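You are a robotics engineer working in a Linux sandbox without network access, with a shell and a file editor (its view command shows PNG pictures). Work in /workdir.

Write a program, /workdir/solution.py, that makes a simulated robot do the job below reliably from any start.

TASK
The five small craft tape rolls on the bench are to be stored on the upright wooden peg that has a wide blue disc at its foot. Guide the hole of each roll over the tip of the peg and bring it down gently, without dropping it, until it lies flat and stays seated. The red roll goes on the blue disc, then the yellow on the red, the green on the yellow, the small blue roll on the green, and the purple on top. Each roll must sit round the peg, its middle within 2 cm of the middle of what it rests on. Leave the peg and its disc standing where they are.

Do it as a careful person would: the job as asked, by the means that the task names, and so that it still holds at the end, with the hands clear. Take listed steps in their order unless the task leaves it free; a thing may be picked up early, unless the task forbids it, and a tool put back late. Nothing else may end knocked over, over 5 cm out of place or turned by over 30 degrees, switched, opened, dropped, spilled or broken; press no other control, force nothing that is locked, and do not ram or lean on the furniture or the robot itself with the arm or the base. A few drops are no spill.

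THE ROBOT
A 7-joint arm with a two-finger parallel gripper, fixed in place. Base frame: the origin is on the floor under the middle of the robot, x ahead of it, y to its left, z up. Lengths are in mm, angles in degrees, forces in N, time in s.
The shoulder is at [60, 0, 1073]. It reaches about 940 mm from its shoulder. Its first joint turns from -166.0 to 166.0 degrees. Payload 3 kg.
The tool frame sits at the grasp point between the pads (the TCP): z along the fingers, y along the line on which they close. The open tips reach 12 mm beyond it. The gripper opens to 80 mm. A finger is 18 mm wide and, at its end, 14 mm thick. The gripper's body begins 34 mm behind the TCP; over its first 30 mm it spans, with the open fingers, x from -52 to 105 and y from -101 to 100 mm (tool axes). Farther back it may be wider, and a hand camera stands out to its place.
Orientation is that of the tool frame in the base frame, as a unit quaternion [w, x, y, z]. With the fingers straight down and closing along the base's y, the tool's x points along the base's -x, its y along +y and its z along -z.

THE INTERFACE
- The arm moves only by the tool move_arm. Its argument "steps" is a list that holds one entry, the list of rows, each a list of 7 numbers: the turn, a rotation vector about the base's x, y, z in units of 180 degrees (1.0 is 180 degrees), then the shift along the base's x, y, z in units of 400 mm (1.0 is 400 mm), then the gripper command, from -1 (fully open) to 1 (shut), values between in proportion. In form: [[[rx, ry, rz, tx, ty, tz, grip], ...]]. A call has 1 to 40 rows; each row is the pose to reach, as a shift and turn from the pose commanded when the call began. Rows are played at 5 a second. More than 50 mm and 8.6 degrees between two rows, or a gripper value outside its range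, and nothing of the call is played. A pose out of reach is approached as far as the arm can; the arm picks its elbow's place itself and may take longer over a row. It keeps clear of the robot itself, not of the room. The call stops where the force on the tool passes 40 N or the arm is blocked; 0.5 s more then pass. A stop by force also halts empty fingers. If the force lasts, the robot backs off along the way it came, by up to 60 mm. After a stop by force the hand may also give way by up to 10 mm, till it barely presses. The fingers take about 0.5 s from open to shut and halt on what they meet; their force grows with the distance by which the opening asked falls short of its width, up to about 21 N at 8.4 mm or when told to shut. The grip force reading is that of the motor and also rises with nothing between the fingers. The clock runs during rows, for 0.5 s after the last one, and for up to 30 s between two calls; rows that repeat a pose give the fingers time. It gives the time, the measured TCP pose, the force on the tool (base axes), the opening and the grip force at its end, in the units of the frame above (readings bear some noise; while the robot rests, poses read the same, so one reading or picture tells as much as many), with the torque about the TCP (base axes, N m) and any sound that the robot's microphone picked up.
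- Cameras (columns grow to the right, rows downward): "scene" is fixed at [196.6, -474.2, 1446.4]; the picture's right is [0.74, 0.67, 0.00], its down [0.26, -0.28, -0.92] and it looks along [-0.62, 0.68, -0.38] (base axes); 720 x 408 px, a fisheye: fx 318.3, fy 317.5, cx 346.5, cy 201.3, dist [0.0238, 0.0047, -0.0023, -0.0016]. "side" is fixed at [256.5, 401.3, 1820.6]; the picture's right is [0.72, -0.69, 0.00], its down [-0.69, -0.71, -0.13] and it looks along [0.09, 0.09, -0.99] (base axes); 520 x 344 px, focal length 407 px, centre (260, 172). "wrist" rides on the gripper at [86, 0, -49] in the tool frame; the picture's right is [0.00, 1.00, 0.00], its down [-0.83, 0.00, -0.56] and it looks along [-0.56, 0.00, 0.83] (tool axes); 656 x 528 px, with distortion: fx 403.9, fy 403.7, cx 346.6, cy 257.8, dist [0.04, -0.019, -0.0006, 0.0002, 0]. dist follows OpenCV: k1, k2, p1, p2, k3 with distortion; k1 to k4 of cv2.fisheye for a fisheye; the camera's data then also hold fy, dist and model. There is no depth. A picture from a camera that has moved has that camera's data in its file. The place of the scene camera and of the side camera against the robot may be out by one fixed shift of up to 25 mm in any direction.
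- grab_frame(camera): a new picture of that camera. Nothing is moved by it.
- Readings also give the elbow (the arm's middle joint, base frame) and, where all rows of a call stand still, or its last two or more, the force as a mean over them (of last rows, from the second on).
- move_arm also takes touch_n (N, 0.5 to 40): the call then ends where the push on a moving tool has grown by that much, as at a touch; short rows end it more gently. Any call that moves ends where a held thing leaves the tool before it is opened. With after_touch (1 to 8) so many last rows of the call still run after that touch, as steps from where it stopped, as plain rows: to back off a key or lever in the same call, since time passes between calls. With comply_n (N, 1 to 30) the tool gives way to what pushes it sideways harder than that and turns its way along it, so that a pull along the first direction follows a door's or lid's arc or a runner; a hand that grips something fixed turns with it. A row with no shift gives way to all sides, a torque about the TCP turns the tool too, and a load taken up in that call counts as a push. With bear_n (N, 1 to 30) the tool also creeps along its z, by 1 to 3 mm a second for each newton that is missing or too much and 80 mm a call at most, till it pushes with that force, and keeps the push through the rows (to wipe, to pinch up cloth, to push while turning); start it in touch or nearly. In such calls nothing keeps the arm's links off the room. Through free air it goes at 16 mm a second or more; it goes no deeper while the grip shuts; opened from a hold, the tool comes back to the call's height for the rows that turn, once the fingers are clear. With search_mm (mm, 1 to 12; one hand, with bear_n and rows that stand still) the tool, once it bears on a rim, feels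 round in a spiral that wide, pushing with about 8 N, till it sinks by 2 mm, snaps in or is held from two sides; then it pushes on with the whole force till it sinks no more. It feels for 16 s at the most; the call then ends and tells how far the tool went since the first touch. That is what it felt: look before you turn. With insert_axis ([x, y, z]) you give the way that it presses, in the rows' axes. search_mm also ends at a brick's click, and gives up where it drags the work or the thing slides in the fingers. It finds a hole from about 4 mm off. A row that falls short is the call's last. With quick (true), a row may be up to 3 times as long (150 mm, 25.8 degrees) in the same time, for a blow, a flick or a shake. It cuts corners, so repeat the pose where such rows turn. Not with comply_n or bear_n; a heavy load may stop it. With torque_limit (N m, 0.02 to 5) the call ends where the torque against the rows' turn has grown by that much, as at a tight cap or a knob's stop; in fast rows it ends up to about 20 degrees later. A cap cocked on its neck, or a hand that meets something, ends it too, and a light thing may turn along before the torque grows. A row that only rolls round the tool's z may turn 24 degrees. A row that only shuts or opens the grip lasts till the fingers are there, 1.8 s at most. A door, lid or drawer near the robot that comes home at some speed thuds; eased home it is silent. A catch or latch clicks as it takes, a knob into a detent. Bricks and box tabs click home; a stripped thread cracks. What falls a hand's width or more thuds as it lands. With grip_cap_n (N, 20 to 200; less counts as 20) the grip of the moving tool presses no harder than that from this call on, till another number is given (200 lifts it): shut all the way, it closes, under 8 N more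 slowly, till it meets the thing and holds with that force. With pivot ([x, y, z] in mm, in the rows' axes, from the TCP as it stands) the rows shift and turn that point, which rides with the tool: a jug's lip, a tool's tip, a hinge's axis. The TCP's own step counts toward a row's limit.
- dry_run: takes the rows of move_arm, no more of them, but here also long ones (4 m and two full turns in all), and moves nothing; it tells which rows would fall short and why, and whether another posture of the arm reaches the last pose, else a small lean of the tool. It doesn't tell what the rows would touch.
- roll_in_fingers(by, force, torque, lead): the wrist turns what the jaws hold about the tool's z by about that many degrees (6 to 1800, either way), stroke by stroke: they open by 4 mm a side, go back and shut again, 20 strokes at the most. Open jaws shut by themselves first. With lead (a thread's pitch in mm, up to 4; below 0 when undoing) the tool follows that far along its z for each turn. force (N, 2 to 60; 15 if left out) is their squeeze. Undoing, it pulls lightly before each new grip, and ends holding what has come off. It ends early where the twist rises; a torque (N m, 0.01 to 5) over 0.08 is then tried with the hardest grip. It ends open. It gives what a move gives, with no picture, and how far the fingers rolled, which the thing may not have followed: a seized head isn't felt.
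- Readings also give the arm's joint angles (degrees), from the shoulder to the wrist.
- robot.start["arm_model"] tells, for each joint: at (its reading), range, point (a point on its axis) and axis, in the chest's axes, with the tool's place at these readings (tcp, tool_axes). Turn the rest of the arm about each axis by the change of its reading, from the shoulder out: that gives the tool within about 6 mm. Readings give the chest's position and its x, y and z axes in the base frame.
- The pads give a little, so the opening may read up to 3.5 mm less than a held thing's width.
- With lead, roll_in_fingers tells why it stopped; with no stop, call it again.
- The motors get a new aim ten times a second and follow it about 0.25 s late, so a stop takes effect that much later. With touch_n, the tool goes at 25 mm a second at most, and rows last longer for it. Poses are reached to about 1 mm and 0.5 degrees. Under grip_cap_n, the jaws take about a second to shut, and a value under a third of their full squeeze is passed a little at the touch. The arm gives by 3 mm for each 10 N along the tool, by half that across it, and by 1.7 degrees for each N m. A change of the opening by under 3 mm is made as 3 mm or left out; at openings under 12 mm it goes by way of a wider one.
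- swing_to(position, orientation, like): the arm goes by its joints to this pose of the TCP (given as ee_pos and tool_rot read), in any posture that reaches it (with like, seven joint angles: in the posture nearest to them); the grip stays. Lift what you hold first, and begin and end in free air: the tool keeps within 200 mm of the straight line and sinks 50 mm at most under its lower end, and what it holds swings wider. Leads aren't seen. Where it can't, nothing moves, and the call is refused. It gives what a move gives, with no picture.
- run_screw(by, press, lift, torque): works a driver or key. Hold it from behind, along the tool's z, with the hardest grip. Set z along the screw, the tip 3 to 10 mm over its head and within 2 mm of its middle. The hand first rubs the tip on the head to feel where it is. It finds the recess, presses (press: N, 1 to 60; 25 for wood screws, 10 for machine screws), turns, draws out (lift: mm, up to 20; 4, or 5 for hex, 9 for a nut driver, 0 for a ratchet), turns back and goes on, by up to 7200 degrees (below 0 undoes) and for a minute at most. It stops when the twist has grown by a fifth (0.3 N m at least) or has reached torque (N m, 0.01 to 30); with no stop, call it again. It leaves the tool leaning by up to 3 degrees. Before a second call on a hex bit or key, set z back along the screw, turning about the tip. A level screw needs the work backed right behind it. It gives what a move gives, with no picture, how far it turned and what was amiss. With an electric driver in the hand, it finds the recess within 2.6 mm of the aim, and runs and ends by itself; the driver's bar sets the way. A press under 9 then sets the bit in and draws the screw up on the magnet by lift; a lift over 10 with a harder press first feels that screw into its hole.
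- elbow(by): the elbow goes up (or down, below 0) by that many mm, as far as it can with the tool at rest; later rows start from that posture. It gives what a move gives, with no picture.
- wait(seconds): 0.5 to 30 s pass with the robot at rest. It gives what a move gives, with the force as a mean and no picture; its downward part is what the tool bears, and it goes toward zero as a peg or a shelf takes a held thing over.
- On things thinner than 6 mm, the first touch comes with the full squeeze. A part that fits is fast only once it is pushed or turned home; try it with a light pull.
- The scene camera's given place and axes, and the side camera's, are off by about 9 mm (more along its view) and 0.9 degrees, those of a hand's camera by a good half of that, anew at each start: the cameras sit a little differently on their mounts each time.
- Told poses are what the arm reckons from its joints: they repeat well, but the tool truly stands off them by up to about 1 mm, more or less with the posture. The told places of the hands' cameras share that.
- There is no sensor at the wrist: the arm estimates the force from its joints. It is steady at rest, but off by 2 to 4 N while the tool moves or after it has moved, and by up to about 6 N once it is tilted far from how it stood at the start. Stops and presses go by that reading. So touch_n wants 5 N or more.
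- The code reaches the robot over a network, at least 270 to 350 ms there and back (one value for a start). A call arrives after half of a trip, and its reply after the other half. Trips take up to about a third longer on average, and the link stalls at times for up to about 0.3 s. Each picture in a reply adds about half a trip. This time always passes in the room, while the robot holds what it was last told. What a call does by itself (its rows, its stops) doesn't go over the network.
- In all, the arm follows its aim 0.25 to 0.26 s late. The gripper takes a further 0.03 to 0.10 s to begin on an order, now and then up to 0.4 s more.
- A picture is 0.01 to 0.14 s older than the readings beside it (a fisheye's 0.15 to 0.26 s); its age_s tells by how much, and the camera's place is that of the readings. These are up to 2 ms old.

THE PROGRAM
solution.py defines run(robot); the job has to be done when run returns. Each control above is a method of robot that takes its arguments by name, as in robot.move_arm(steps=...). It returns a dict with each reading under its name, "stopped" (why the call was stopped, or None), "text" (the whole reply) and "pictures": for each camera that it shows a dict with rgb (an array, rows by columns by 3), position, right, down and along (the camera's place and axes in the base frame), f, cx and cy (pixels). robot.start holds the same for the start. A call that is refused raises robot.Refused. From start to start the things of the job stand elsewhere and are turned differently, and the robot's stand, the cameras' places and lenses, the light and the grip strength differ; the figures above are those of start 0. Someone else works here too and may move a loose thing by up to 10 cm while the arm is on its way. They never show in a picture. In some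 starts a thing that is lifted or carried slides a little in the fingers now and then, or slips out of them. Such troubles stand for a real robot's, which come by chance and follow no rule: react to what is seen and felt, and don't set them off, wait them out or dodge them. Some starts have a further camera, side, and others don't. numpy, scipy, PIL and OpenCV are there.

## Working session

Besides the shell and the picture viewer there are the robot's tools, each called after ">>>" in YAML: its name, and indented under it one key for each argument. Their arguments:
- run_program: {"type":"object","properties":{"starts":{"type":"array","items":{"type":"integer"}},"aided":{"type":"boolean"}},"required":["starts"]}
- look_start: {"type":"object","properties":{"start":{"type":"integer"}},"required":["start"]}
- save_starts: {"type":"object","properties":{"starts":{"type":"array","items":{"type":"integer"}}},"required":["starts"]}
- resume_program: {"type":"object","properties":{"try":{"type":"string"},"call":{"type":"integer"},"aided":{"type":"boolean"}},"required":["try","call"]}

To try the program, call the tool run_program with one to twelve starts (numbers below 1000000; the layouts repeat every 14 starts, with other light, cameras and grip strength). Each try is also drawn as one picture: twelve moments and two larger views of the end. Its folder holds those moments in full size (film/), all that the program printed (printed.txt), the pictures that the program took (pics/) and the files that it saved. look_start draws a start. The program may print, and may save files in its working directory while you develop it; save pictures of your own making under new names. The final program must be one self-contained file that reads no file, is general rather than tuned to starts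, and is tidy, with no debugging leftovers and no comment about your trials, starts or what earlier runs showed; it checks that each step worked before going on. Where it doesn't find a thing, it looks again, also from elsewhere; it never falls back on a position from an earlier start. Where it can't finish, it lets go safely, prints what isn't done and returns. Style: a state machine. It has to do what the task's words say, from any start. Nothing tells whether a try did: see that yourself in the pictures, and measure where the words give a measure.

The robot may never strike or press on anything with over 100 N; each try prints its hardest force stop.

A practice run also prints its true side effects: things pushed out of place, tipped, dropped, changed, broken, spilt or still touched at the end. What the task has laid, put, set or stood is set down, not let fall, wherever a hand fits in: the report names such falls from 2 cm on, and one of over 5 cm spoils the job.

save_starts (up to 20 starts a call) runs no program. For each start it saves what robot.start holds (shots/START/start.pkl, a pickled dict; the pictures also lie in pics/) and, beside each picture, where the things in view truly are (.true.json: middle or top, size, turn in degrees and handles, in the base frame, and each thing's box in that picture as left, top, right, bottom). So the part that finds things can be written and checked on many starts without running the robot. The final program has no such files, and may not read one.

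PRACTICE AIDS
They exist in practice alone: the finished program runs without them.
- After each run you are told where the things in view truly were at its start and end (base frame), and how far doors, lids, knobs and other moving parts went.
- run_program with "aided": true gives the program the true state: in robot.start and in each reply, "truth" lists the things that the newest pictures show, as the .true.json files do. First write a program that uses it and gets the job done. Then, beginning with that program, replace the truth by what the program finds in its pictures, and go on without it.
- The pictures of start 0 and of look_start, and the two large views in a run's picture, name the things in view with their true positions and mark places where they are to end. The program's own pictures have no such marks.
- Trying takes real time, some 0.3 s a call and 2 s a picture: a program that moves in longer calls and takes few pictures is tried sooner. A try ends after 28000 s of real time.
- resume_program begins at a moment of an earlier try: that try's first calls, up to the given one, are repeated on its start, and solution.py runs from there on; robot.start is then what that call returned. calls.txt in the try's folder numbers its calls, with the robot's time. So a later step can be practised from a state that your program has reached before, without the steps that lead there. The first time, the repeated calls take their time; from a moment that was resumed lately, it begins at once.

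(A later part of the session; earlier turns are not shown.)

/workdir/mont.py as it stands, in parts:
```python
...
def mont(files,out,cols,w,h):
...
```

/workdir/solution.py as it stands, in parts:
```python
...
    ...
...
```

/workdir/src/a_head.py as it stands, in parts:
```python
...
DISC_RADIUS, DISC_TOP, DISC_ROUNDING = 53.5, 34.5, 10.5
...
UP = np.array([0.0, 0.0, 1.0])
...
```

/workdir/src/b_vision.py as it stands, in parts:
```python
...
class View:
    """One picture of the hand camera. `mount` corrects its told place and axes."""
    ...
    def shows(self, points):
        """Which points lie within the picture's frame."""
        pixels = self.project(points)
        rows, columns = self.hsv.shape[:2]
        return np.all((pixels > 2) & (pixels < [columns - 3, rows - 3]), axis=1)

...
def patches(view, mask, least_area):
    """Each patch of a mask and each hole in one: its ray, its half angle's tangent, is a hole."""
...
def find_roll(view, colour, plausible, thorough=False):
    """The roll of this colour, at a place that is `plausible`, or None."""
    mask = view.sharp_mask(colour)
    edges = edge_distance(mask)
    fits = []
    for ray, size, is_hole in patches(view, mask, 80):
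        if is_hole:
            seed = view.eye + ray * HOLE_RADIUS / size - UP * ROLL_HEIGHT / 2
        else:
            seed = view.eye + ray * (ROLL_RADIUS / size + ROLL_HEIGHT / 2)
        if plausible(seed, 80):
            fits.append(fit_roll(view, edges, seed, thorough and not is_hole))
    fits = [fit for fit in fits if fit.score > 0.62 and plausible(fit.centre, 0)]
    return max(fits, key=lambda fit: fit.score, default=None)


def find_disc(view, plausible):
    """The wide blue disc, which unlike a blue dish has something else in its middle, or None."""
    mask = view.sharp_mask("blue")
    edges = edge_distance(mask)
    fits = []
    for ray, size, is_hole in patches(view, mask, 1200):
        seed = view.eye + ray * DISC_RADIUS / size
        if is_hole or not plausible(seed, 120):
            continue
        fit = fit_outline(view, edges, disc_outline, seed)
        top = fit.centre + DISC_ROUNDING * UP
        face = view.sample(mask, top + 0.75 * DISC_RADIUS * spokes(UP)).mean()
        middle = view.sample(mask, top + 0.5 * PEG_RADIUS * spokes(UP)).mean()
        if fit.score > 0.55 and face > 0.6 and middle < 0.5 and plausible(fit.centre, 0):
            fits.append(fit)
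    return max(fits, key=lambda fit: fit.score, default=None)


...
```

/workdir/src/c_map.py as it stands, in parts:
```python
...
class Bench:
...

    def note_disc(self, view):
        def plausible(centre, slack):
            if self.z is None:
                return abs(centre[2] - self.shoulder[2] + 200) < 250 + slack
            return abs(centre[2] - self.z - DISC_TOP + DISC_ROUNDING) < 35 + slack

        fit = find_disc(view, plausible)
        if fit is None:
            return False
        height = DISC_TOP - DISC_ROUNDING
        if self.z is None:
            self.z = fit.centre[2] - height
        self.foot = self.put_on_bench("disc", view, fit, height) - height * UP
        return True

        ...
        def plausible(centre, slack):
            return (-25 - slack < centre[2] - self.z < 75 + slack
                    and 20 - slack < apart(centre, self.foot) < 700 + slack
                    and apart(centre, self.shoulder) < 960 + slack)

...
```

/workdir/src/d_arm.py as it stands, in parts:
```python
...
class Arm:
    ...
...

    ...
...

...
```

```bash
def hand_surface():
    """Points all over the hand with its fingers ready to grasp, in the tool frame."""
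    pad = READY / 2
    boxes = (((-10, 10), (pad, pad + 15), (-6, 13), 5),     # fingertip
             ((-11, 11), (pad, pad + 21), (-18, -6), 6),    # finger
             ((-11, 11), (pad, pad + 27), (-34, -18), 7),
             ((-21, 21), (0, 103), (-100, -34), 9),         # body
             ((-53, -21), (0, 30), (-100, -43), 9),         # its boss
             ((21, 74), (0, 6), (-100, -70), 10),           # camera bracket
             ((76, 115), (0, 15), (-85, -48), 10),          # camera
             ((-50, 70), (0, 50), (-290, -100), 14))        # wrist
    half = []
    for *sides, spacing in boxes:
        lines = [np.linspace(low, high, int((high - low) / spacing) + 2) for low, high in sides]
        grid = np.stack(np.meshgrid(*lines, indexing="ij"), axis=-1)
        skin = np.ones(grid.shape[:3], bool)
        skin[1:-1, 1:-1, 1:-1] = False
        half.extend(grid[skin])
    return np.r_[half, np.multiply(half, [1, -1, 1])]


HAND = hand_surface()
CAMERA_PLACE = np.array([86.0, 0.0, -49.0])
CAMERA_DOWN_TILT = 34.0     # at this tilt the camera looks straight down


class Arm:
    """Moves along poses and keeps the latest readings."""

    ROWS_PER_SECOND, ROWS_PER_CALL = 5, 22

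    def __init__(self, robot):
        self.robot = robot
        start = robot.start
        self.shoulder = (np.array(start["chest position"])
                         + np.array(start["arm_model"]["point"][0]) @ start["chest axes"])
        self.opening = WIDE
        self.read(start)
        self.adopt_reading(self.bearing(self.tcp) - 135)

    def read(self, reply):
        self.tcp = np.array(reply["ee_pos"], float)
        self.axes = Rotation.from_quat(np.roll(reply["tool_rot"], -1)).as_matrix()
        self.width = reply["gripper_width"]
        self.stopped = reply["stopped"]

    def adopt_reading(self, heading_near):
        """Take the measured pose for the commanded one."""
        heading = heading_near + wrap(heading_of(self.axes[:, 1]) + 90 - heading_near)
        tilt = np.degrees(np.arctan2(self.axes[2, 0], -self.axes[2, 2]))
        self.pose, self.aimed_axes = Pose(self.tcp, heading, tilt), self.axes

    @property
    def holds(self):
        return self.opening == SQUEEZE and self.width > SQUEEZE + 4

    def bearing(self, point):
        return heading_of(point - self.shoulder)

    def swing(self, pose):
        """The heading against the arm's direction; at -180 the camera faces the robot's side."""
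        return pose.heading - self.bearing(pose.tcp)

    def swings(self, tilt):
        """The range of swings that the wrist's joints allow at this tilt."""
        share = np.clip(tilt / GRASP_TILT, 0, 1)
        return -290 - 40 * share, 20 - 45 * share

    def stretch(self, pose):
        """The distance from the shoulder to the wrist."""
        fingers = pose.axes[:, 2]
        wrist = pose.tcp - WRIST_LENGTH * fingers - self.shoulder
        return np.hypot(wrist @ fingers, np.linalg.norm(np.cross(wrist, fingers)) - WRIST_OFFSET)

    def drawn_in(self, pose, limit=ARM_LENGTH - 50):
        """The pose, brought as much nearer to the robot as it takes to reach it."""
        inward = -2 * level(self.bearing(pose.tcp))
        while self.stretch(pose) > limit and apart(pose.tcp, self.shoulder) > 380:
            pose = pose.shifted(inward)
        return pose

    def row(self, pose):
        turn = Rotation.from_matrix(pose.axes @ self.aimed_axes.T).as_rotvec() / np.pi
        return np.r_[turn, (pose.tcp - self.pose.tcp) / 400, 1 - 2 * self.opening / WIDE].tolist()

    def play(self, poses, touch=None):
        """Play one row for each pose. True if the last pose was reached without a stop."""
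        options = {} if touch is None else {"touch_n": touch}
        for first in range(0, len(poses), self.ROWS_PER_CALL):
            part = poses[first:first + self.ROWS_PER_CALL]
            self.read(self.robot.move_arm(steps=[[self.row(pose) for pose in part]], **options))
            self.pose, self.aimed_axes = part[-1], part[-1].axes
            off = np.linalg.norm(self.tcp - self.pose.tcp)
            askew = np.degrees(Rotation.from_matrix(self.axes @ self.aimed_axes.T).magnitude())
            if self.stopped or off > 1.6 or askew > 1.0:
                self.adopt_reading(part[len(part) // 2].heading)
            if self.stopped or off > 4 or askew > 3:
                return False
        return True

    def follow(self, path, speed=160.0):
        """Go through the poses, easing in and out."""
        path = [self.pose] + path
        step = speed / self.ROWS_PER_SECOND
        marks = np.cumsum([0] + [
            1e-6 + max(np.linalg.norm(b.tcp - a.tcp) / step,
                       np.hypot(b.heading - a.heading, b.tilt - a.tilt) / 7)
            for a, b in zip(path, path[1:])])
        paces = np.r_[0.3, 0.7, np.ones(max(0, int(marks[-1]) - 1)), 0.7, 0.3]
        poses = []
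        for place in np.interp(np.cumsum(paces) / paces.sum() * marks[-1], marks, range(len(path))):
            leg = min(int(place), len(path) - 2)
            poses.append(path[leg].blend(path[leg + 1], place - leg))
        return self.play(poses)

    def travel(self, goal, safe_z):
        """Rise to the safe height, then go to the goal without ever overreaching."""
        start = self.pose.at(max(self.pose.tcp[2], safe_z))
        limit = max(ARM_LENGTH - 50, self.stretch(start), self.stretch(goal))
        between = [self.drawn_in(start.blend(goal, share), limit)
                   for share in np.linspace(0.1, 0.9, 9)]
        return self.follow([start, *between, goal])

    def lower(self, z, touch):
        """Sink slowly to this height or till something is touched. True if nothing was."""
        count = int(abs(self.pose.tcp[2] - z) / 4.5) + 2
        goal = self.pose.at(z)
        return self.play([self.pose.blend(goal, (k + 1) / count) for k in range(count)], touch)

    def feel_down(self, z, early):
        """Sink till the touch that is due at this height. True unless it came over `early` too soon."""
        for touch in (LIGHT_TOUCH, FIRM_TOUCH):
            self.lower(z - 4, touch)
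            if self.tcp[2] < z + early:
                return True
            self.follow([self.pose.shifted(3 * UP)])
        return False

    def set_opening(self, opening):
        self.opening = opening
        self.play([self.pose] * 4)


E
cat > src/e_job.py <<'E'
# ---------------------------------------------------------------- the job

@dataclass
class Hold:
    """How a roll sits in the fingers, in the tool frame."""
    centre: np.ndarray
    axis: np.ndarray

    @property
    def level_tilt(self):
        """The hand's tilt at which the roll lies level."""
        return (np.degrees(np.arctan2(self.axis[0], -self.axis[2])) + 70) % 180 - 70

    @property
    def thread_tilt(self):
        nearly_level = np.clip(GRASP_TILT, self.level_tilt - 3, self.level_tilt + 3)
        return float(np.clip(nearly_level, *THREAD_TILTS))

    def fits_peg(self):
        """Whether, held so, it goes down the peg level, clear of the palm and ahead of the tips."""
        tilt = self.thread_tilt
        axes = Pose(np.zeros(3), 0.0, tilt).axes
        roll, palm_edge = axes @ self.centre, axes @ [19, 0, -34]
        return (abs(self.level_tilt - tilt) < 10 and abs(self.axis[1]) < 0.2
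                and roll[0] - palm_edge[0] > PEG_RADIUS + 3
                and roll[2] - ROLL_HEIGHT / 2 < 5 - tip_depth(tilt))

    def pose_for(self, centre, heading, tilt):
        """The hand's pose that brings the roll's middle to this place."""
        pose = Pose(centre, heading, tilt)
        return pose.shifted(-pose.axes @ self.centre)


class Job:
    """The state machine. Each state is a method that returns the next one."""

    STATES_PER_ROLL = 70

    def __init__(self, robot):
        self.robot = robot
        self.arm = Arm(robot)
        self.bench = Bench(robot, self.arm.shoulder)
        self.piled = 0          # rolls on the peg so far
        self.states_used = 0    # for the present roll
        self.grasp = None       # the planned grasp
        self.failed = []        # poses that proved blocked or out of reach
        self.hold = None        # the roll in the fingers
        self.tip = None         # the peg's tip as last sighted
        self.last_place = None  # where the present roll was last known to be
        self.felt_seat = False
        self.trouble = "too many attempts"

    def run(self):
        state = self.find_peg
        while state not in (self.finish, self.give_up):
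            self.states_used += 1
            try:
                state = state() if self.states_used <= self.STATES_PER_ROLL else self.give_up
            except self.robot.Refused as refusal:
                state = self.fail(f"a call was refused ({refusal})")
        state()

    # -- helpers

    @property
    def colour(self):
        return ORDER[self.piled]

    @property
    def safe_z(self):
        return self.arm.tcp[2] if self.bench.z is None else self.bench.z + TRAVEL_HEIGHT

    @property
    def seat(self):
        """Where the present roll's middle is to end."""
        return at_height(self.bench.foot, self.bench.z + DISC_TOP + (self.piled + 0.5) * ROLL_HEIGHT)

    def fail(self, trouble):
        self.trouble = trouble
        return self.give_up

    def travel(self, goal):
        return self.arm.travel(goal, self.safe_z)

    def rise(self):
        if self.arm.tcp[2] < self.safe_z - 3:
            self.arm.follow([self.arm.pose.at(self.safe_z)], speed=90)

    def look_at(self, point, swing, tilt, height):
        """A picture from this height with the point a little above its middle, if reach allows."""
        pose = Pose(at_height(point, self.bench.z + height), self.arm.bearing(point) + swing, tilt)
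        eye = pose.tcp + pose.axes @ CAMERA_PLACE
        back = (eye[2] - point[2]) * np.tan(np.radians(tilt - CAMERA_DOWN_TILT + 7))
        shift = at_height(point - back * level(pose.heading) - eye, 0)
        self.travel(self.arm.drawn_in(pose.shifted(shift)))
        return self.bench.picture()

    def own_side(self, swing):
        """This swing or its mirror image, whichever is nearer to the present one."""
        return swing if self.arm.swing(self.arm.pose) > -180 else -360 - swing

    def headings(self, point, tilt):
        low, high = self.arm.swings(tilt)
        return self.arm.bearing(point) + np.arange(low, high + 1, 5)

    def merit(self, pose, posts):
        """How good a pose is to sink into from above; -inf if it is blocked or out of reach."""
        arm = self.arm
        stretch = max(arm.stretch(pose), arm.stretch(pose.at(self.safe_z)))
        if stretch > ARM_LENGTH:
            return -np.inf
        wrist = pose.tcp - WRIST_LENGTH * pose.axes[:, 2]
        inward = -level(arm.bearing(wrist))
        forearm = [wrist + along * inward + 60 * spokes(inward, 20) for along in range(50, 200, 18)]
        points = np.vstack([pose.tcp + HAND @ pose.axes.T, *forearm])
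        points = points[points[:, 2] < self.safe_z]
        room = room_from_posts(points, posts).min()
        if room < 2.5:
            return -np.inf
        unknown = self.bench.room_from_unknown(points)
        sideways = abs(wrap(arm.swing(pose)))
        failures = sum(apart(pose.tcp, other.tcp) < 25 and abs(pose.tilt - other.tilt) < 10
                       and abs(pose.heading - other.heading) < 22 for other in self.failed)
        return (min(room, 10) + 0.3 * min(room, 25)
                - np.clip(8 - unknown.min(), 0, 16) - 60 * np.mean(unknown < 0)
                - 0.12 * max(0, 55 - sideways) - 0.02 * max(0, sideways - 70)
                - 0.08 * max(0, stretch - 660) - 0.008 * abs(pose.heading - arm.pose.heading)
                - (1.5 if arm.swing(pose) < -180 else 0) - 40 * failures)

    def best(self, poses, floor, without=None):
        """The best of these poses for work on a floor of this height, or None."""
        posts = self.bench.posts(self.piled, without)
        merits = [self.merit(pose, posts[posts[:, 3] > floor + 4]) for pose in poses]
        return poses[int(np.argmax(merits))] if max(merits, default=-np.inf) > -70 else None

    def floor_under(self, roll):
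        lowest = roll.centre[2] - half_height(roll.lean)
        if apart(roll.centre, self.bench.foot) < DISC_RADIUS:
            return max(lowest, self.bench.z + DISC_TOP)
        return lowest if lowest > self.bench.z + 7 else self.bench.z

    def grasp_pose(self, roll, heading, tilt):
        z = max(roll.centre[2] + 2, self.floor_under(roll) + tip_depth(tilt) + TIP_GAP)
        return Pose(at_height(roll.centre - 0.1 * tilt * level(heading), z), heading, tilt)

    def grasp_choices(self, roll):
        """Groups of grasps, first those that serve for threading, then those to lay it anew."""
        if roll.lean < 15:
            for tilt in (GRASP_TILT, 44, 30, 15, 0):
                yield [self.grasp_pose(roll, heading, tilt)
                       for heading in self.headings(roll.centre, tilt)]
            return
        poses = [self.grasp_pose(roll, heading, tilt) for tilt in range(-10, 51, 10)
                 for heading in self.headings(roll.centre, tilt)]
        holds = [Hold(np.zeros(3), roll.axis @ pose.axes) for pose in poses]
        for skew, lean_left in ((5, 10), (5, 32), (15, 42), (28, 55)):
            yield [pose for pose, hold in zip(poses, holds)
                   if abs(hold.axis[1]) < np.sin(np.radians(skew))
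                   and abs(hold.level_tilt - np.clip(hold.level_tilt, *BENCH_TILTS)) < lean_left]

    def look_for_roll(self, view):
        """Note the loose rolls in this picture. True if the present one is among them."""
        for colour in ORDER[self.piled + 1:]:
            self.bench.note_roll(view, colour)
        return self.bench.note_roll(view, self.colour, thorough=True)

    def measure_hold(self, view):
        arm = self.arm
        expected = Fit(arm.tcp + arm.axes @ self.hold.centre, arm.axes @ self.hold.axis)
        fit = find_held(view, self.colour, expected, arm.axes)
        return fit and Hold((fit.centre - arm.tcp) @ arm.axes, fit.axis @ arm.axes)

    def let_go(self):
        self.arm.set_opening(READY)
        self.hold = None
        self.last_place = at_height(self.arm.tcp, self.bench.z)
        self.rise()

    # -- states

    def find_peg(self):
        """Look round from high up till the disc is seen."""
        arm = self.arm
        first = arm.bearing(arm.tcp)
        for radius, height in ((550, 200), (450, 270)):
            for turn in (0, 30, -30, -60, 60, 90, -90):
                bearing = np.clip(first + turn, -130, 130)
                pose = Pose(arm.shoulder + radius * level(bearing) + height * UP, bearing - 180, 8)
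                arm.travel(pose, pose.tcp[2])
                view = self.bench.picture()
                if self.bench.note_disc(view):
                    for colour in ORDER:
                        self.bench.note_roll(view, colour)
                    return self.survey
        return self.fail("the peg was not found")

    def survey(self):
        """Look at the things from several sides, which also calibrates the camera."""
        bench, views, disc_seen = self.bench, [], 0
        for swing, tilt, height in ((-180, 12, 390), (-270, 38, 340), (-170, 25, 290),
                                    (-80, 42, 330)):
            view = self.look_at(bench.middle(), swing, tilt, height)
            disc_seen += bench.note_disc(view)
            for colour in ORDER:
                bench.note_roll(view, colour)
            views.append(view)
        if not disc_seen:
            self.bench = Bench(self.robot, self.arm.shoulder)
            return self.find_peg
        bench.calibrated = True
        for view in views:
            bench.note_bare(view)
        return self.plan

    def search(self):
        """Look for the present roll, near where it was and then farther and farther round."""
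        self.bench.forget_roll(self.colour)
        self.arm.opening = WIDE
        foot = self.bench.foot
        near = self.bench.middle() if self.last_place is None else self.last_place
        sweep = [self.arm.shoulder + 680 * level(self.arm.bearing(foot) + turn)
                 for turn in (25, -25, -50, 50)]
        looks = [(near, self.own_side(-80), 34, 340), (near, -180, 15, 380),
                 (foot, -270, 36, 300), (foot, -70, 36, 300)]
        looks += [(at_height(point, self.bench.z), -130, 25, 380) for point in sweep]
        for look in looks:
            view = self.look_at(*look)
            self.bench.note_disc(view)
            if self.look_for_roll(view):
                return self.plan
        if self.felt_seat:
            return self.next_roll
        return self.fail(f"the {self.colour} roll was not found")

    def plan(self):
        """Choose from which side to take the roll."""
        roll = self.bench.rolls.get(self.colour)
        if roll is None:
            return self.search
        self.last_place, self.felt_seat = at_height(roll.centre, self.bench.z), False
        for poses in self.grasp_choices(roll):
            self.grasp = self.best(poses, self.floor_under(roll), self.colour)
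            if self.grasp is not None:
                return self.hover
        return self.fail(f"the hand can't get at the {self.colour} roll")

    def hover(self):
        """Go over the roll and see that all is still as planned."""
        if not self.travel(self.grasp.at(self.safe_z)):
            return self.blocked
        return self.confirm_roll(8) or self.approach

    def approach(self):
        """Sink till the tips are just above the roll, and look at it from close by."""
        self.arm.opening = READY
        if not self.arm.lower(self.grasp.tcp[2] + 36, FIRM_TOUCH):
            return self.blocked
        return self.confirm_roll(4) or self.take

    def confirm_roll(self, allowed_shift):
        """Aim the grasp anew by a fresh picture; if things have changed, give the state to go to."""
        bench = self.bench
        before = bench.rolls[self.colour]
        view = bench.picture()
        bench.note_disc(view)
        if not self.look_for_roll(view):
            return self.search
        roll = bench.rolls[self.colour]
        self.grasp = self.grasp_pose(roll, self.grasp.heading, self.grasp.tilt)
        if (apart(roll.centre, before.centre) > allowed_shift or abs(roll.axis @ before.axis) < 0.96
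                or self.best([self.grasp], self.floor_under(roll), self.colour) is None):
            return self.plan
        return None

    def blocked(self):
        """Back off upwards from a grasp that didn't work, to try another."""
        self.failed.append(self.grasp)
        self.let_go()
        return self.plan

    def take(self):
        """Sink round the roll, feeling for what it lies on, and close the fingers."""
        arm, grasp, roll = self.arm, self.grasp, self.bench.rolls[self.colour]
        arm.follow([grasp.at(arm.pose.tcp[2])])
        if roll.lean < 15:
            if not arm.feel_down(grasp.tcp[2] - TIP_GAP, early=6):
                return self.blocked
            floor = arm.tcp[2] - tip_depth(grasp.tilt)
            if arm.stopped and abs(floor - self.bench.z) < 3:
                self.bench.note_touch(floor)
            arm.follow([grasp.at(arm.tcp[2] + TIP_GAP)])
        elif not arm.lower(grasp.tcp[2], LIGHT_TOUCH) and arm.tcp[2] > grasp.tcp[2] + 6:
            return self.blocked
        arm.set_opening(SQUEEZE)
        if not arm.holds or arm.width > 2 * ROLL_RADIUS + 5:
            return self.blocked
        self.hold = Hold((roll.centre - arm.tcp) @ arm.axes * [1, 0, 1],
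                         unit(roll.axis @ arm.axes * [1, 0, 1]))
        self.bench.forget_roll(self.colour)
        return self.carry if self.hold.fits_peg() else self.lay_down

    def carry(self):
        """Bring the roll beside the peg, the camera straight above the tip."""
        arm, seat, tilt = self.arm, self.seat, self.hold.thread_tilt
        self.rise()
        if not arm.holds:
            return self.lost
        seated = self.best([self.hold.pose_for(seat, heading, tilt)
                            for heading in self.headings(seat, tilt)], self.bench.z + PEG_HEIGHT)
        if seated is None:
            return self.fail("the hand can't get at the peg")
        pose = Pose(seat, seated.heading, CAMERA_DOWN_TILT - 4)
        arrived = self.travel(pose.shifted(-pose.axes @ CAMERA_PLACE).at(self.safe_z))
        if not arm.holds:
            return self.lost
        if not arrived:
            self.failed.append(seated)
            return self.carry
        return self.sight

    def sight(self):
        """Measure, in one picture, the peg's tip and how the roll sits in the fingers."""
        bench = self.bench
        before = bench.foot
        view = bench.picture()
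        hold = self.measure_hold(view)
        self.hold = hold or self.hold
        if not bench.note_disc(view):
            return self.refind_peg
        if apart(bench.foot, before) > 8:
            return self.carry
        if hold is None or not hold.fits_peg():
            return self.lay_down
        over_disc = at_height(bench.foot, bench.z + PEG_HEIGHT - PEG_DOME)
        tip = find_tip(view, over_disc)
        self.tip = at_height(over_disc if tip is None else tip, bench.z + PEG_HEIGHT)
        return self.align

    def refind_peg(self):
        for swing, tilt in ((self.own_side(-70), 38), (-180, 12)):
            if self.bench.note_disc(self.look_at(self.bench.foot, swing, tilt, 320)):
                return self.carry
        return self.fail("the peg was not found again")

    def align(self):
        """Bring the hole over the tip and see that the roll hasn't slid meanwhile."""
        arm, hold = self.arm, self.hold
        pose = hold.pose_for(self.tip + UP * (ROLL_HEIGHT / 2 + 9), arm.pose.heading,
                             hold.thread_tilt)
        arrived = arm.follow([pose.at(max(pose.tcp[2], self.safe_z)), pose], speed=80)
        if not arm.holds:
            return self.lost
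        if not arrived:
            self.failed.append(pose)
            return self.carry
        now = self.measure_hold(self.bench.picture())
        if now is not None and apart(arm.tcp + arm.axes @ now.centre, self.tip) > 3:
            return self.carry
        return self.thread

    def thread(self):
        """Bring the roll down the peg till it is felt to rest on the pile."""
        arm = self.arm
        seated = self.hold.pose_for(self.seat, arm.pose.heading, arm.pose.tilt)
        down = arm.feel_down(seated.tcp[2], early=9)
        if not arm.holds:
            return self.lost
        if not down:
            self.failed.append(seated)
            return self.carry
        self.felt_seat = bool(arm.stopped)
        return self.release

    def release(self):
        self.let_go()
        return self.inspect

    def lost(self):
        """The roll has left the fingers: it may be on the peg or anywhere on the bench."""
        self.let_go()
        return self.inspect if apart(self.last_place, self.bench.foot) < 40 else self.search

    def lay_down(self):
        """Lay the roll flat on a free spot, to take it anew."""
        arm, hold = self.arm, self.hold
        self.rise()
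        spot = self.bench.free_spot(arm.tcp)
        tilt = float(np.clip(hold.level_tilt, *BENCH_TILTS))
        centre = spot + UP * half_height(hold.level_tilt - tilt)
        pose = self.best([hold.pose_for(centre, heading, tilt)
                          for heading in self.headings(spot, tilt)], spot[2])
        if pose is None:
            return self.fail(f"there is no room to lay the {self.colour} roll down")
        z = max(pose.tcp[2], spot[2] + tip_depth(tilt))
        down = arm.holds and self.travel(pose.at(self.safe_z)) and arm.feel_down(z, early=16)
        if not arm.holds:
            return self.lost
        if not down:
            self.failed.append(pose)
            return self.lay_down
        self.let_go()
        self.bench.rolls[self.colour] = Fit(spot + UP * ROLL_HEIGHT / 2, UP)
        return self.plan

    def inspect(self):
        """Look at the pile from the side: every roll so far has to be in its place."""
        foot = self.bench.foot
        for swing in (self.own_side(-45), self.own_side(-65)):
            view = self.look_at(foot + UP * 70, swing, 62, TRAVEL_HEIGHT)
            self.bench.note_disc(view)
            if all(is_on_peg(view, self.bench.foot, place) for place in range(self.piled + 1)):
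                return self.next_roll
        return self.search

    def next_roll(self):
        print(f"The {self.colour} roll is on the peg.")
        self.piled += 1
        self.states_used, self.failed, self.felt_seat, self.last_place = 0, [], False, None
        return self.plan if self.piled < len(ORDER) else self.finish

    def finish(self):
        self.rise()
        print("Done: all five rolls are on the peg.")

    def give_up(self):
        """Lay down what is held, get clear and tell what is left."""
        try:
            for _ in range(3):
                if self.hold is not None and self.arm.holds:
                    self.lay_down()
            if self.arm.holds:
                self.arm.lower(self.bench.z, LIGHT_TOUCH)
            self.arm.set_opening(READY)
            self.rise()
        except self.robot.Refused as refusal:
            print(f"The arm could not be cleared: {refusal}")
        print(f"Not done: {self.trouble}. Not on the peg: {', '.join(ORDER[self.piled:])}.")


def run(robot):
    Job(robot).run()
E
cat > src/z_debug.txt <<'E'


# ======== DEBUG
import pickle, time
class _Proxy:
    def __init__(s, r):
        s.r=r; s.start=r.start; s.Refused=r.Refused; s.truth=r.start.get('truth'); s.last=r.start; s.n=0; s.pics=[]; s.f=open('dbg.txt','w'); s.state=''
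    def log(s,*a): print(*a,file=s.f,flush=True)
    def move_arm(s,**k):
        o=s.r.move_arm(**k); s.n+=1; s.truth=o.get('truth'); s.last=o
        extra=[l for l in o['text'].split('\n') if not l.startswith(('clock','ee_','tool_','contact','wrist_','gripper_','finger_','joint','elbow','chest'))]
        s.log('    #%d t=%.0f'%(s.n,o['clock']),o['ee_pos'],'w',o['gripper_width'],'q',np.round(o['joint angles']).astype(int).tolist(),'F',o['contact_force'],' '.join(extra).replace("the force on the tool changed by as much as was asked; the commanded pose now lies on the row's line, as far along as the tool got",'TOUCH'))
        return o
    def grab_frame(s,**k):
        o=s.r.grab_frame(**k); s.n+=1; s.truth=o.get('truth')
        s.pics.append(dict(n=s.n,state=s.state,truth=s.truth,mount=s.job.bench.mount,gain=s.job.bench.gain,tcp=s.job.arm.tcp,axes=s.job.arm.axes,z=s.job.bench.z,foot=s.job.bench.foot,piled=s.job.piled))
        s.log('    #%d pic'%s.n)
        return o
    def __getattr__(s,n):
        s.n+=1
        return getattr(s.r,n)
def run(robot):
    P=_Proxy(robot); job=P.job=Job(P); G=Job.run.__globals__
    def wf(n):
        f=G[n]
        def g(*a,**k):
            o=f(*a,**k)
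            tag=[x for x in a[1:3] if isinstance(x,(str,int))]
            if isinstance(o,Fit): P.log('      ',n,*tag,o.centre.round(1),'lean %.0f'%o.lean,'score %.2f'%o.score)
            elif n!='find_roll' and o is not True: P.log('      ',n,*tag,o if not isinstance(o,np.ndarray) else o.round(1))
            return o
        G[n]=g
    for n in ('find_roll','find_disc','find_tip','find_held','is_on_peg'): wf(n)
    def ws(n):
        f=getattr(job,n)
        def g():
            P.state=n; b=job.bench; t=''
            if P.truth and job.piled<5:
                ts=[t for t in P.truth if t['name']=='craft tape roll']
                if len(ts)==5: t='TRUE %s tilt %s tool %s'%(ts[job.piled]['centre'],ts[job.piled]['tilt'],((ts[job.piled]['centre']-job.arm.tcp)@job.arm.axes).round(1))
            h=job.hold
            P.log(n.upper(),job.piled,'swing %.0f'%job.arm.swing(job.arm.pose),'hold %s %.0f'%(h.centre.round(1),h.level_tilt) if h else '',t,('mount %s z %.1f cpu %.0f'%(b.mount.round(2),b.z,time.process_time())) if n in('plan','finish') else '')
            if '_hook' in G: G['_hook'](n,job,P)
            return f()
        setattr(job,n,g)
    for n in 'find_peg survey search plan hover approach blocked take carry sight refind_peg align thread release lost lay_down inspect next_roll finish give_up look_closer'.split():
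        if hasattr(job,n): ws(n)
    try: job.run()
    finally: pickle.dump(P.pics,open('log.pkl','wb'))
E
cat > build.sh <<'E'
#!/bin/bash
# build.sh [debug [hookfile]]
cd /workdir; cat src/a_head.py src/b_vision.py src/c_map.py src/d_arm.py src/e_job.py > solution.py
[ "$1" = debug ] && cat src/z_debug.txt $2 >> solution.py
python3 -c "import runpy; g=runpy.run_path('solution.py'); print('ok',g['HAND'].shape)"
E
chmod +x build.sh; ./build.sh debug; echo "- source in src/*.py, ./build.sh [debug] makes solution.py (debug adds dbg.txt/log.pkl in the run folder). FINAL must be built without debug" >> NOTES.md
```

```text
ok (2784, 3)
```

>>> run_program:
  starts: [5,0]
  aided: true

```text
start 5: the program ran to its end; ended at 332 s after 177 calls; force stops 0; side effects: none; picture: runs/006_start5/film.png
truly, at the start (base frame, mm): craft tape roll middle [438.0, 523.0, 908.0], turned -119.0 degrees; blue ring middle [511.0, 592.0, 924.0], turned -135.0 degrees; craft tape roll middle [260.0, 616.0, 908.0], turned 176.0 degrees; craft tape roll middle [470.0, 450.0, 907.0], turned 82.0 degrees; craft tape roll middle [476.0, 698.0, 908.0], turned -152.0 degrees; craft tape roll middle [606.0, 549.0, 908.0], turned -53.0 degrees; badge blank middle [552.0, 354.0, 902.0], turned -45.0 degrees
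truly, at the end (base frame, mm): craft tape roll middle [510.0, 591.0, 942.0], turned -126.0 degrees; blue ring middle [511.0, 592.0, 924.0], turned -135.0 degrees; craft tape roll middle [510.0, 591.0, 957.0], turned 16.0 degrees; craft tape roll middle [510.0, 592.0, 972.0], turned 82.0 degrees; craft tape roll middle [363.0, 597.0, 908.0], turned -143.0 degrees; craft tape roll middle [606.0, 549.0, 908.0], turned -53.0 degrees; stacking rings middle [511.0, 592.0, 967.0], turned -135.0 degrees; blue paint dish middle [631.0, 684.0, 906.0], turned -135.0 degrees; badge blank middle [552.0, 354.0, 902.0], turned -45.0 degrees; flat paint brush middle [641.0, 832.0, 987.0], turned -133.0 degrees; brush pot middle [624.0, 846.0, 948.0], turned -135.0 degrees; embossing roller pattern flap middle [154.0, 903.0, 938.0], turned to -0.0 degrees (shut 0.0, open 110.0); embossing roller platform middle [156.0, 905.0, 929.0], slid to 0.0 (shut 0.0, open 220.0); embossing roller crank middle [247.0, 969.0, 959.0], turned to 0.0 degrees (shut 0.0, open 840.0); embossing roller middle [233.0, 983.0, 945.0], turned -45.0 degrees
truly, parts that move: badge press lever turns from 0 (shut) to 60 (open) degrees: -0 at the start, -0 to -0 on the way, -0 at the end; embossing roller pattern flap turns from 0 (shut) to 110 (open) degrees: -0 at the start, -0 to -0 on the way, -0 at the end; embossing roller platform slides from 0 (shut) to 220 (open) mm: 0 at the start, 0 to 0 on the way, 0 at the end; badge press die slides from 0 (shut) to 80 (open) mm: 0 at the start, 0 to 0 on the way, 0 at the end; badge press ram slides from 0 (shut) to 25 (open) mm: 0 at the start, 0 to 0 on the way, 0 at the end; embossing roller crank turns from 0 (shut) to 840 (open) degrees: 0 at the start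, 0 to 0 on the way, 0 at the end
The red roll is on the peg.
The yellow roll is on the peg.
The green roll is on the peg.
Not done: too many attempts. Not on the peg: blue, purple.

start 0: the program ran to its end; ended at 306 s after 125 calls; force stops 0; side effects: none; picture: runs/006_start0/film.png
truly, at the start (base frame, mm): craft tape roll middle [350.0, 562.0, 908.0], turned 145.0 degrees; blue ring middle [467.0, 636.0, 924.0], turned -135.0 degrees; craft tape roll middle [294.0, 703.0, 908.0], turned -53.0 degrees; craft tape roll middle [432.0, 375.0, 908.0], turned 150.0 degrees; craft tape roll middle [471.0, 767.0, 908.0], turned -139.0 degrees; craft tape roll middle [513.0, 519.0, 908.0], turned -107.0 degrees; badge blank middle [587.0, 318.0, 902.0], turned -45.0 degrees; stacking rings middle [467.0, 636.0, 967.0], turned -135.0 degrees
truly, at the end (base frame, mm): craft tape roll middle [466.0, 637.0, 942.0], turned 159.0 degrees; blue ring middle [467.0, 636.0, 924.0], turned -135.0 degrees; craft tape roll middle [468.0, 635.0, 957.0], turned -67.0 degrees; craft tape roll middle [466.0, 637.0, 972.0], turned -167.0 degrees; craft tape roll middle [467.0, 636.0, 987.0], turned 146.0 degrees; craft tape roll middle [467.0, 635.0, 1002.0], turned -103.0 degrees; stacking rings middle [467.0, 636.0, 967.0], turned -135.0 degrees; badge blank middle [587.0, 318.0, 902.0], turned -45.0 degrees; blue paint dish middle [587.0, 728.0, 906.0], turned -135.0 degrees; badge press die middle [761.0, 421.0, 922.0], slid to 0.0 (shut 0.0, open 80.0); badge press ram middle [820.0, 481.0, 965.0], slid to -0.0 (shut 0.0, open 25.0); badge press middle [803.0, 463.0, 975.0], turned -45.0 degrees; acrylic paint bottle middle [811.0,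 735.0, 947.0], turned -17.0 degrees; acrylic paint bottle middle [735.0, 812.0, 947.0], turned -36.0 degrees; acrylic paint bottle middle [778.0, 778.0, 947.0], turned -27.0 degrees; brush pot middle [580.0, 891.0, 948.0], turned -135.0 degrees
truly, parts that move: badge press lever turns from 0 (shut) to 60 (open) degrees: -0 at the start, -0 to -0 on the way, -0 at the end; badge press die slides from 0 (shut) to 80 (open) mm: 0 at the start, 0 to 0 on the way, 0 at the end; embossing roller pattern flap turns from 0 (shut) to 110 (open) degrees: -0 at the start, -0 to -0 on the way, -0 at the end; embossing roller platform slides from 0 (shut) to 220 (open) mm: 0 at the start, 0 to 0 on the way, 0 at the end; embossing roller crank turns from 0 (shut) to 840 (open) degrees: 0 at the start, 0 to 0 on the way, 0 at the end; badge press ram slides from 0 (shut) to 25 (open) mm: -0 at the start, -0 to -0 on the way, -0 at the end; binding chest top drawer slides from 0 (shut) to 432 (open) mm: 0 at the start, 0 to 0 on the way, 0 at the end
The red roll is on the peg.
The yellow roll is on the peg.
The green roll is on the peg.
The blue roll is on the peg.
The purple roll is on the peg.
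Done: all five rolls are on the peg.
```

```bash
cd /workdir; awk '/^PLAN 3/{f=1} f' runs/006_start5/dbg.txt | cut -c1-200 | head -70; echo ......; grep -E "^PLAN|^LOST|^BLOCK|^SEARCH|^LAY" runs/006_start*/dbg.txt | cut -c9-220
```

```text
PLAN 3 swing -54  TRUE [476.0, 698.0, 908.0] tilt 0 tool [ -94.6 -109.6  188.7] mount [-0.02  5.91  0.45 -0.56 -0.09 -0.03] z 899.4 cpu 6
HOVER 3 swing -54  TRUE [476.0, 698.0, 908.0] tilt 0 tool [ -94.6 -109.6  188.7] 
    #74 t=163 [471.6, 698.1, 1078.9] w 58.0 q [58, 43, 16, 66, -64, 67, -87] F [-1.6, 2.4, -0.9] 
    #75 pic
       find_disc [511.7 591.9 923.6] lean 0 score 0.60
       find_roll purple [607.5 548.4 904.5] lean 0 score 0.95
       find_roll blue [476.2 698.2 904.5] lean 0 score 0.99
APPROACH 3 swing -60  TRUE [476.0, 698.0, 908.0] tilt 0 tool [-127.9   -0.   113.4] 
    #76 t=170 [471.1, 698.2, 986.2] w 58.0 q [58, 48, 14, 70, -68, 62, -79] F [-1.2, 2.4, -0.1] 
    #77 t=172 [470.8, 697.9, 952.4] w 58.0 q [59, 50, 13, 70, -69, 60, -76] F [-1.8, 2.4, -0.7] 
    #78 pic
       find_disc None
       find_roll blue [476.1 698.  907.4] lean 0 score 1.00
TAKE 3 swing -60  TRUE [476.0, 698.0, 908.0] tilt 0 tool [-30.7  -0.2  32.5] 
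    #79 t=175 [470.8, 697.9, 952.6] w 58.0 q [59, 50, 13, 70, -69, 60, -76] F [-1.8, 2.5, -0.6] 
    #80 t=178 [471.6, 697.7, 914.4] w 58.2 q [59, 53, 12, 69, -71, 58, -74] F [-0.9, 1.4, 2.9] 
    #81 t=179 [471.6, 697.7, 914.4] w 58.2 q [59, 53, 12, 69, -71, 58, -74] F [0.1, 1.7, 1.9] 
    #82 t=181 [470.7, 698.3, 914.3] w 43.3 q [59, 53, 12, 69, -70, 58, -74] F [-1.5, 1.5, 1.4] mean force: [-1.48, 1.43, 1.52]
CARRY 3 swing -60 hold [-2.2  0.   8.9] 50 TRUE [476.0, 698.0, 908.0] tilt 0 tool [-1.4  0.2  8.1] 
    #83 t=184 [470.5, 697.9, 1077.5] w 43.3 q [58, 43, 15, 66, -64, 66, -87] F [-0.4, 3.6, -1.4] 
    #84 t=186 [461.8, 593.2, 1079.3] w 43.3 q [43, 25, 23, 90, -43, 60, -95] F [0.7, 2.7, -2.1] 
SIGHT 3 swing -58 hold [-2.2  0.   8.9] 50 TRUE [464.0, 593.0, 1071.0] tilt 20 tool [-2.3  0.2  8.3] 
    #85 pic
       find_held blue [ 463.8  593.7 1071.2] lean 20 score 0.97
       find_disc None
REFIND_PEG 3 swing -58 hold [-2.3 -0.5  8. ] 50 TRUE [464.0, 594.0, 1071.0] tilt 20 tool [-2.3 -0.8  8.3] 
    #86 t=189 [386.6, 602.5, 1219.0] w 43.3 q [55, 23, 23, 72, -47, 89, -84] F [-0.7, 2.1, -0.3] 
    #87 pic
       find_disc [511.9 591.8 923.4] lean 0 score 0.99
CARRY 3 swing -79 hold [-2.3 -0.5  8. ] 50 TRUE [389.0, 602.0, 1211.0] tilt 12 tool [-3.  -0.2  7.8] 
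    #88 t=192 [464.9, 607.6, 1078.9] w 43.3 q [48, 32, 21, 78, -43, 73, -84] F [-1.8, 0.9, -1.2] 
SIGHT 3 swing -74 hold [-2.3 -0.5  8. ] 50 TRUE [467.0, 607.0, 1071.0] tilt 20 tool [-2.1 -0.   7.9] 
    #89 pic
       find_held blue [ 467.   607.4 1071. ] lean 17 score 0.99
       find_disc None
REFIND_PEG 3 swing -74 hold [-2.2 -0.4  7.9] 48 TRUE [467.0, 607.0, 1071.0] tilt 20 tool [-2.1 -0.   7.9] 
    #90 t=195 [386.2, 603.0, 1220.0] w 43.3 q [55, 23, 23, 72, -47, 89, -84] F [0.7, 3.8, -0.9] 
    #91 pic
       find_disc [511.8 592.  923.3] lean 0 score 0.97
CARRY 3 swing -79 hold [-2.2 -0.4  7.9] 48 TRUE [389.0, 602.0, 1212.0] tilt 12 tool [-2.6  0.2  8.1] 
    #92 t=198 [464.5, 607.3, 1079.4] w 43.3 q [48, 32, 21, 78, -43, 73, -84] F [-0.2, 2.5, -2.1] 
SIGHT 3 swing -74 hold [-2.2 -0.4  7.9] 48 TRUE [466.0, 607.0, 1071.0] tilt 20 tool [-2.9 -0.1  8. ] 
    #93 pic
       find_held blue [ 466.9  606.9 1070.9] lean 19 score 0.98
       find_disc None
REFIND_PEG 3 swing -74 hold [-2.3 -0.3  8.5] 49 TRUE [467.0, 607.0, 1071.0] tilt 20 tool [-2.1 -0.4  8.5] 
    #94 t=201 [385.7, 602.5, 1219.8] w 43.3 q [56, 24, 23, 72, -47, 90, -84] F [-1.0, 2.0, -0.1] 
    #95 pic
       find_disc [511.8 592.2 923.4] lean 0 score 0.99
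CARRY 3 swing -79 hold [-2.3 -0.3  8.5] 49 TRUE [389.0, 602.0, 1212.0] tilt 12 tool [-2.2 -0.5  8.2] 
    #96 t=204 [465.1, 607.6, 1078.9] w 43.3 q [48, 32, 21, 77, -43, 73, -84] F [-1.2, 1.1, 0.1] 
SIGHT 3 swing -74 hold [-2.3 -0.3  8.5] 49 TRUE [467.0, 607.0, 1071.0] tilt 20 tool [-2.3  0.   7.8] 
    #97 pic
       find_held blue [ 467.1  607.4 1071.2] lean 18 score 0.97
       find_disc None
REFIND_PEG 3 swing -74 hold [-2.2 -0.4  7.6] 49 TRUE [467.0, 607.0, 1071.0] tilt 20 tool [-2.3  0.   7.8] 
    #98 t=207 [386.4, 603.5, 1219.6] w 43.3 q [56, 24, 23, 72, -47, 90, -84] F [-1.1, 2.0, -1.4] 
    #99 pic
       find_disc [511.7 592.1 923.4] lean 0 score 0.97
CARRY 3 swing -79 hold [-2.2 -0.4  7.6] 49 TRUE [390.0, 603.0, 1212.0] tilt 12 tool [-1.9 -0.6  8.2] 
    #100 t=210 [463.8, 607.1, 1079.4] w 43.3 q [48, 32, 21, 78, -43, 73, -84] F [-0.1, 3.1, -1.2] 
SIGHT 3 swing -74 hold [-2.2 -0.4  7.6] 49 TRUE [466.0, 607.0, 1071.0] tilt 20 tool [-2.4 -0.5  8.3] 
    #101 pic
       find_held blue [ 466.5  606.5 1071.2] lean 19 score 0.96
       find_disc None
REFIND_PEG 3 swing -74 hold [-1.7 -0.2  8.5] 49 TRUE [466.0, 606.0, 1071.0] tilt 20 tool [-2.1  0.4  8.5] 
    #102 t=212 [385.8, 602.8, 1219.3] w 43.3 q [56, 23, 23, 72, -47, 90, -84] F [0.1, 1.4, -1.3] 
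    #103 pic
       find_disc [511.8 591.8 923.5] lean 0 score 0.99
CARRY 3 swing -79 hold [-1.7 -0.2  8.5] 49 TRUE [389.0, 602.0, 1211.0] tilt 12 tool [-2.6 -0.2  8.6] 
......
_start0/dbg.txt:PLAN 0 swing -93  TRUE [350.0, 562.0, 908.0] tilt 0 tool [-144.4   13.   303.6] mount [-0.62 -0.05 11.12  0.22  0.13 -0.22] z 898.7 cpu 2
_start0/dbg.txt:PLAN 1 swing -54  TRUE [294.0, 703.0, 908.0] tilt 0 tool [-155.  -102.4   71.6] mount [-0.89  0.94 12.06  0.34  0.17 -0.21] z 899.0 cpu 4
_start0/dbg.txt:PLAN 2 swing -306  TRUE [432.0, 375.0, 908.0] tilt 0 tool [-199.9  -91.1  -10.3] mount [-0.88  1.08 12.17  0.35  0.17 -0.23] z 899.1 cpu 6
_start0/dbg.txt:PLAN 3 swing -54  TRUE [471.0, 767.0, 908.0] tilt 0 tool [ -69.  -127.3  235.3] mount [-0.99  1.19 12.14  0.37  0.19 -0.28] z 899.1 cpu 10
_start0/dbg.txt:LAY_DOWN 3 swing -14 hold [-1.7 -0.   8.6] 30 TRUE [471.0, 766.0, 908.0] tilt 0 tool [-0.8 -0.1  7.5] 
_start0/dbg.txt:PLAN 3 swing -59  TRUE [312.0, 661.0, 908.0] tilt 0 tool [-82.4  -0.2 149.4] mount [-1.    1.15 12.09  0.36  0.19 -0.31] z 899.1 cpu 11
_start0/dbg.txt:PLAN 4 swing -54  TRUE [513.0, 519.0, 908.0] tilt 0 tool [-75.2 125.2 223.7] mount [-1.04  1.09 12.11  0.35  0.2  -0.31] z 899.1 cpu 14
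_start5/dbg.txt:PLAN 0 swing -92  TRUE [438.0, 523.0, 908.0] tilt 0 tool [-85.7  15.2 352.4] mount [ 0.34  5.74 -1.86 -0.6  -0.13 -0.1 ] z 900.1 cpu 3
_start5/dbg.txt:PLAN 1 swing -54  TRUE [260.0, 616.0, 908.0] tilt 0 tool [-200.6  -57.2   -9.7] mount [ 0.25  5.42 -1.01 -0.63 -0.12 -0.03] z 900.7 cpu 4
_start5/dbg.txt:PLAN 2 swing -54  TRUE [470.0, 450.0, 907.0] tilt 0 tool [-113.2  135.6  155.4] mount [ 0.17  5.55 -0.87 -0.62 -0.1  -0.02] z 900.7 cpu 5
_start5/dbg.txt:PLAN 3 swing -54  TRUE [476.0, 698.0, 908.0] tilt 0 tool [ -94.6 -109.6  188.7] mount [-0.02  5.91  0.45 -0.56 -0.09 -0.03] z 899.4 cpu 6
_start5/dbg.txt:LAY_DOWN 3 swing -79 hold [-2.  -0.4  8.3] 50 TRUE [389.0, 603.0, 1211.0] tilt 12 tool [-2.6 -0.2  8.5] 
```

```bash
cd /workdir; cat > rep.py <<'E'
def rep(f,*pairs):
    p='/workdir/src/'+f;s=open(p).read()
    for a,b in zip(pairs[::2],pairs[1::2]):
        assert s.count(a)==1,(s.count(a),a)
        s=s.replace(a,b)
    open(p,'w').write(s)
E
python3 - <<'E'
from rep import rep
rep('b_vision.py','''def find_disc(view, plausible):''','''def find_disc(view, plausible, expected):''',
'''    fits = []
    for ray, size, is_hole in patches(view, mask, 1200):
        seed = view.eye + ray * DISC_RADIUS / size
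        if is_hole or not plausible(seed, 120):
            continue
''','''    seeds = [view.eye + ray * DISC_RADIUS / size
             for ray, size, is_hole in patches(view, mask, 1200) if not is_hole]
    fits = []
    for seed in seeds + expected:
        if not plausible(seed, 120) or not view.shows(seed)[0]:
            continue
''')
rep('c_map.py','''    def note_disc(self, view):
''','''    def note_disc(self, view):
        height = DISC_TOP - DISC_ROUNDING

''','self.z - DISC_TOP + DISC_ROUNDING)','self.z - height)','''        fit = find_disc(view, plausible)
        if fit is None:
            return False
        height = DISC_TOP - DISC_ROUNDING
''','''        fit = find_disc(view, plausible, [] if self.foot is None else [self.foot + height * UP])
        if fit is None:
            return False
''')
rep('d_arm.py','self.lower(z - 4, touch)','self.lower(z - 9, touch)',
'if self.stopped or off > 1.6 or askew > 1.0:','if self.stopped or (touch is None and (off > 1.6 or askew > 1.0)):')
E
cat > off.py <<'E'
import pickle,json,glob,sys
exec(''.join(open('/workdir/src/'+f).read() for f in ('a_head.py','b_vision.py','c_map.py','d_arm.py','e_job.py')))
from mont import mont
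def load(run):
    L=pickle.load(open(f'/workdir/runs/{run}/log.pkl','rb'))
    fs=sorted(glob.glob(f'/workdir/runs/{run}/pics/*_wrist.png'),key=lambda f:int(f.split('/')[-1].split('_')[0]))[1:]
    assert len(fs)==len(L),(len(fs),len(L))
    for l,f in zip(L,fs): l['file']=f
    return {l['n']:l for l in L}
def view(l):
    p=json.load(open(l['file'][:-3]+'json'));p['rgb']=cv2.imread(l['file'])[:,:,::-1]
    return View(p,l['mount'],l['gain'] if l['gain'] is not None else np.ones(3))
def show(run,ns,out='v/a.png',cols=4,w=440):
    L=load(run);ims=[]
    for n in ns:
        im=cv2.imread(L[n]['file']);cv2.putText(im,'%d %s'%(n,L[n]['state']),(5,25),0,0.9,(0,255,255),2);ims.append(im)
    mont(ims,out,min(cols,len(ims)),w,int(w*528/656))
E
python3 -c "
from off import *
L=load('006_start5')
for n in (85,89):
    l=L[n];print(find_disc(view(l),lambda c,s:True,[l['foot']+24*UP]))
show('006_start5',[73,85])
"; ./build.sh debug
```

```text
Fit(centre=array([511.17595279, 591.60538661, 923.35959203]), axis=array([0., 0., 1.]), score=0.9305555555555556)
Fit(centre=array([511.39584977, 592.11181669, 923.16719948]), axis=array([0., 0., 1.]), score=0.9027777777777778)
ok (2784, 3)
```

View /workdir/v/a.png

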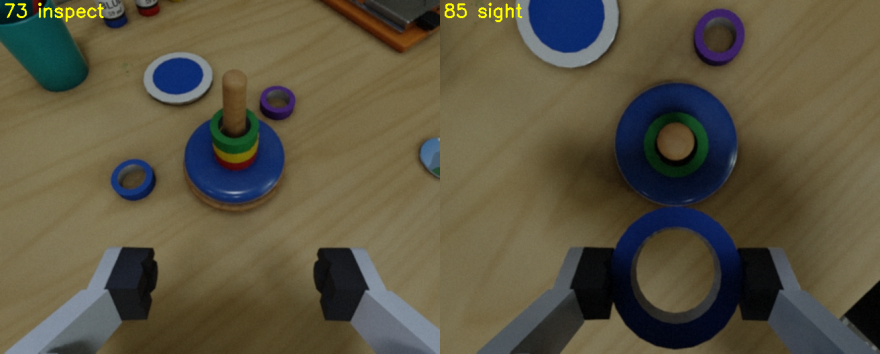

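```bash
cd /workdir; python3 - <<'E'
from rep import rep
rep('e_job.py','CAMERA_DOWN_TILT - 4','CAMERA_DOWN_TILT - 7','''        print(f"The {self.colour} roll is on the peg.")
''','')
E
./build.sh debug; cat > summ.sh <<'E'
#!/bin/bash
# summary of the unusual in runs
for d in /workdir/runs/$1_*; do echo "== $(basename $d) $(grep -c ' pic' $d/dbg.txt) pics; $(grep -E '^FINISH' $d/dbg.txt | sed 's/.*mount//'); swings $(grep '^TAKE' $d/dbg.txt | awk '{printf "%s ",$4}')"; grep -nE "^LOST|^BLOCK|^SEARCH|^LAY|^REFIND|^GIVE|find_tip None|find_held .* None|is_on_peg|stopped in row [0-9]*: [^T]|sound|hear|short" $d/dbg.txt | cut -c1-230; done
E
chmod +x summ.sh
```

```text
ok (2784, 3)
```

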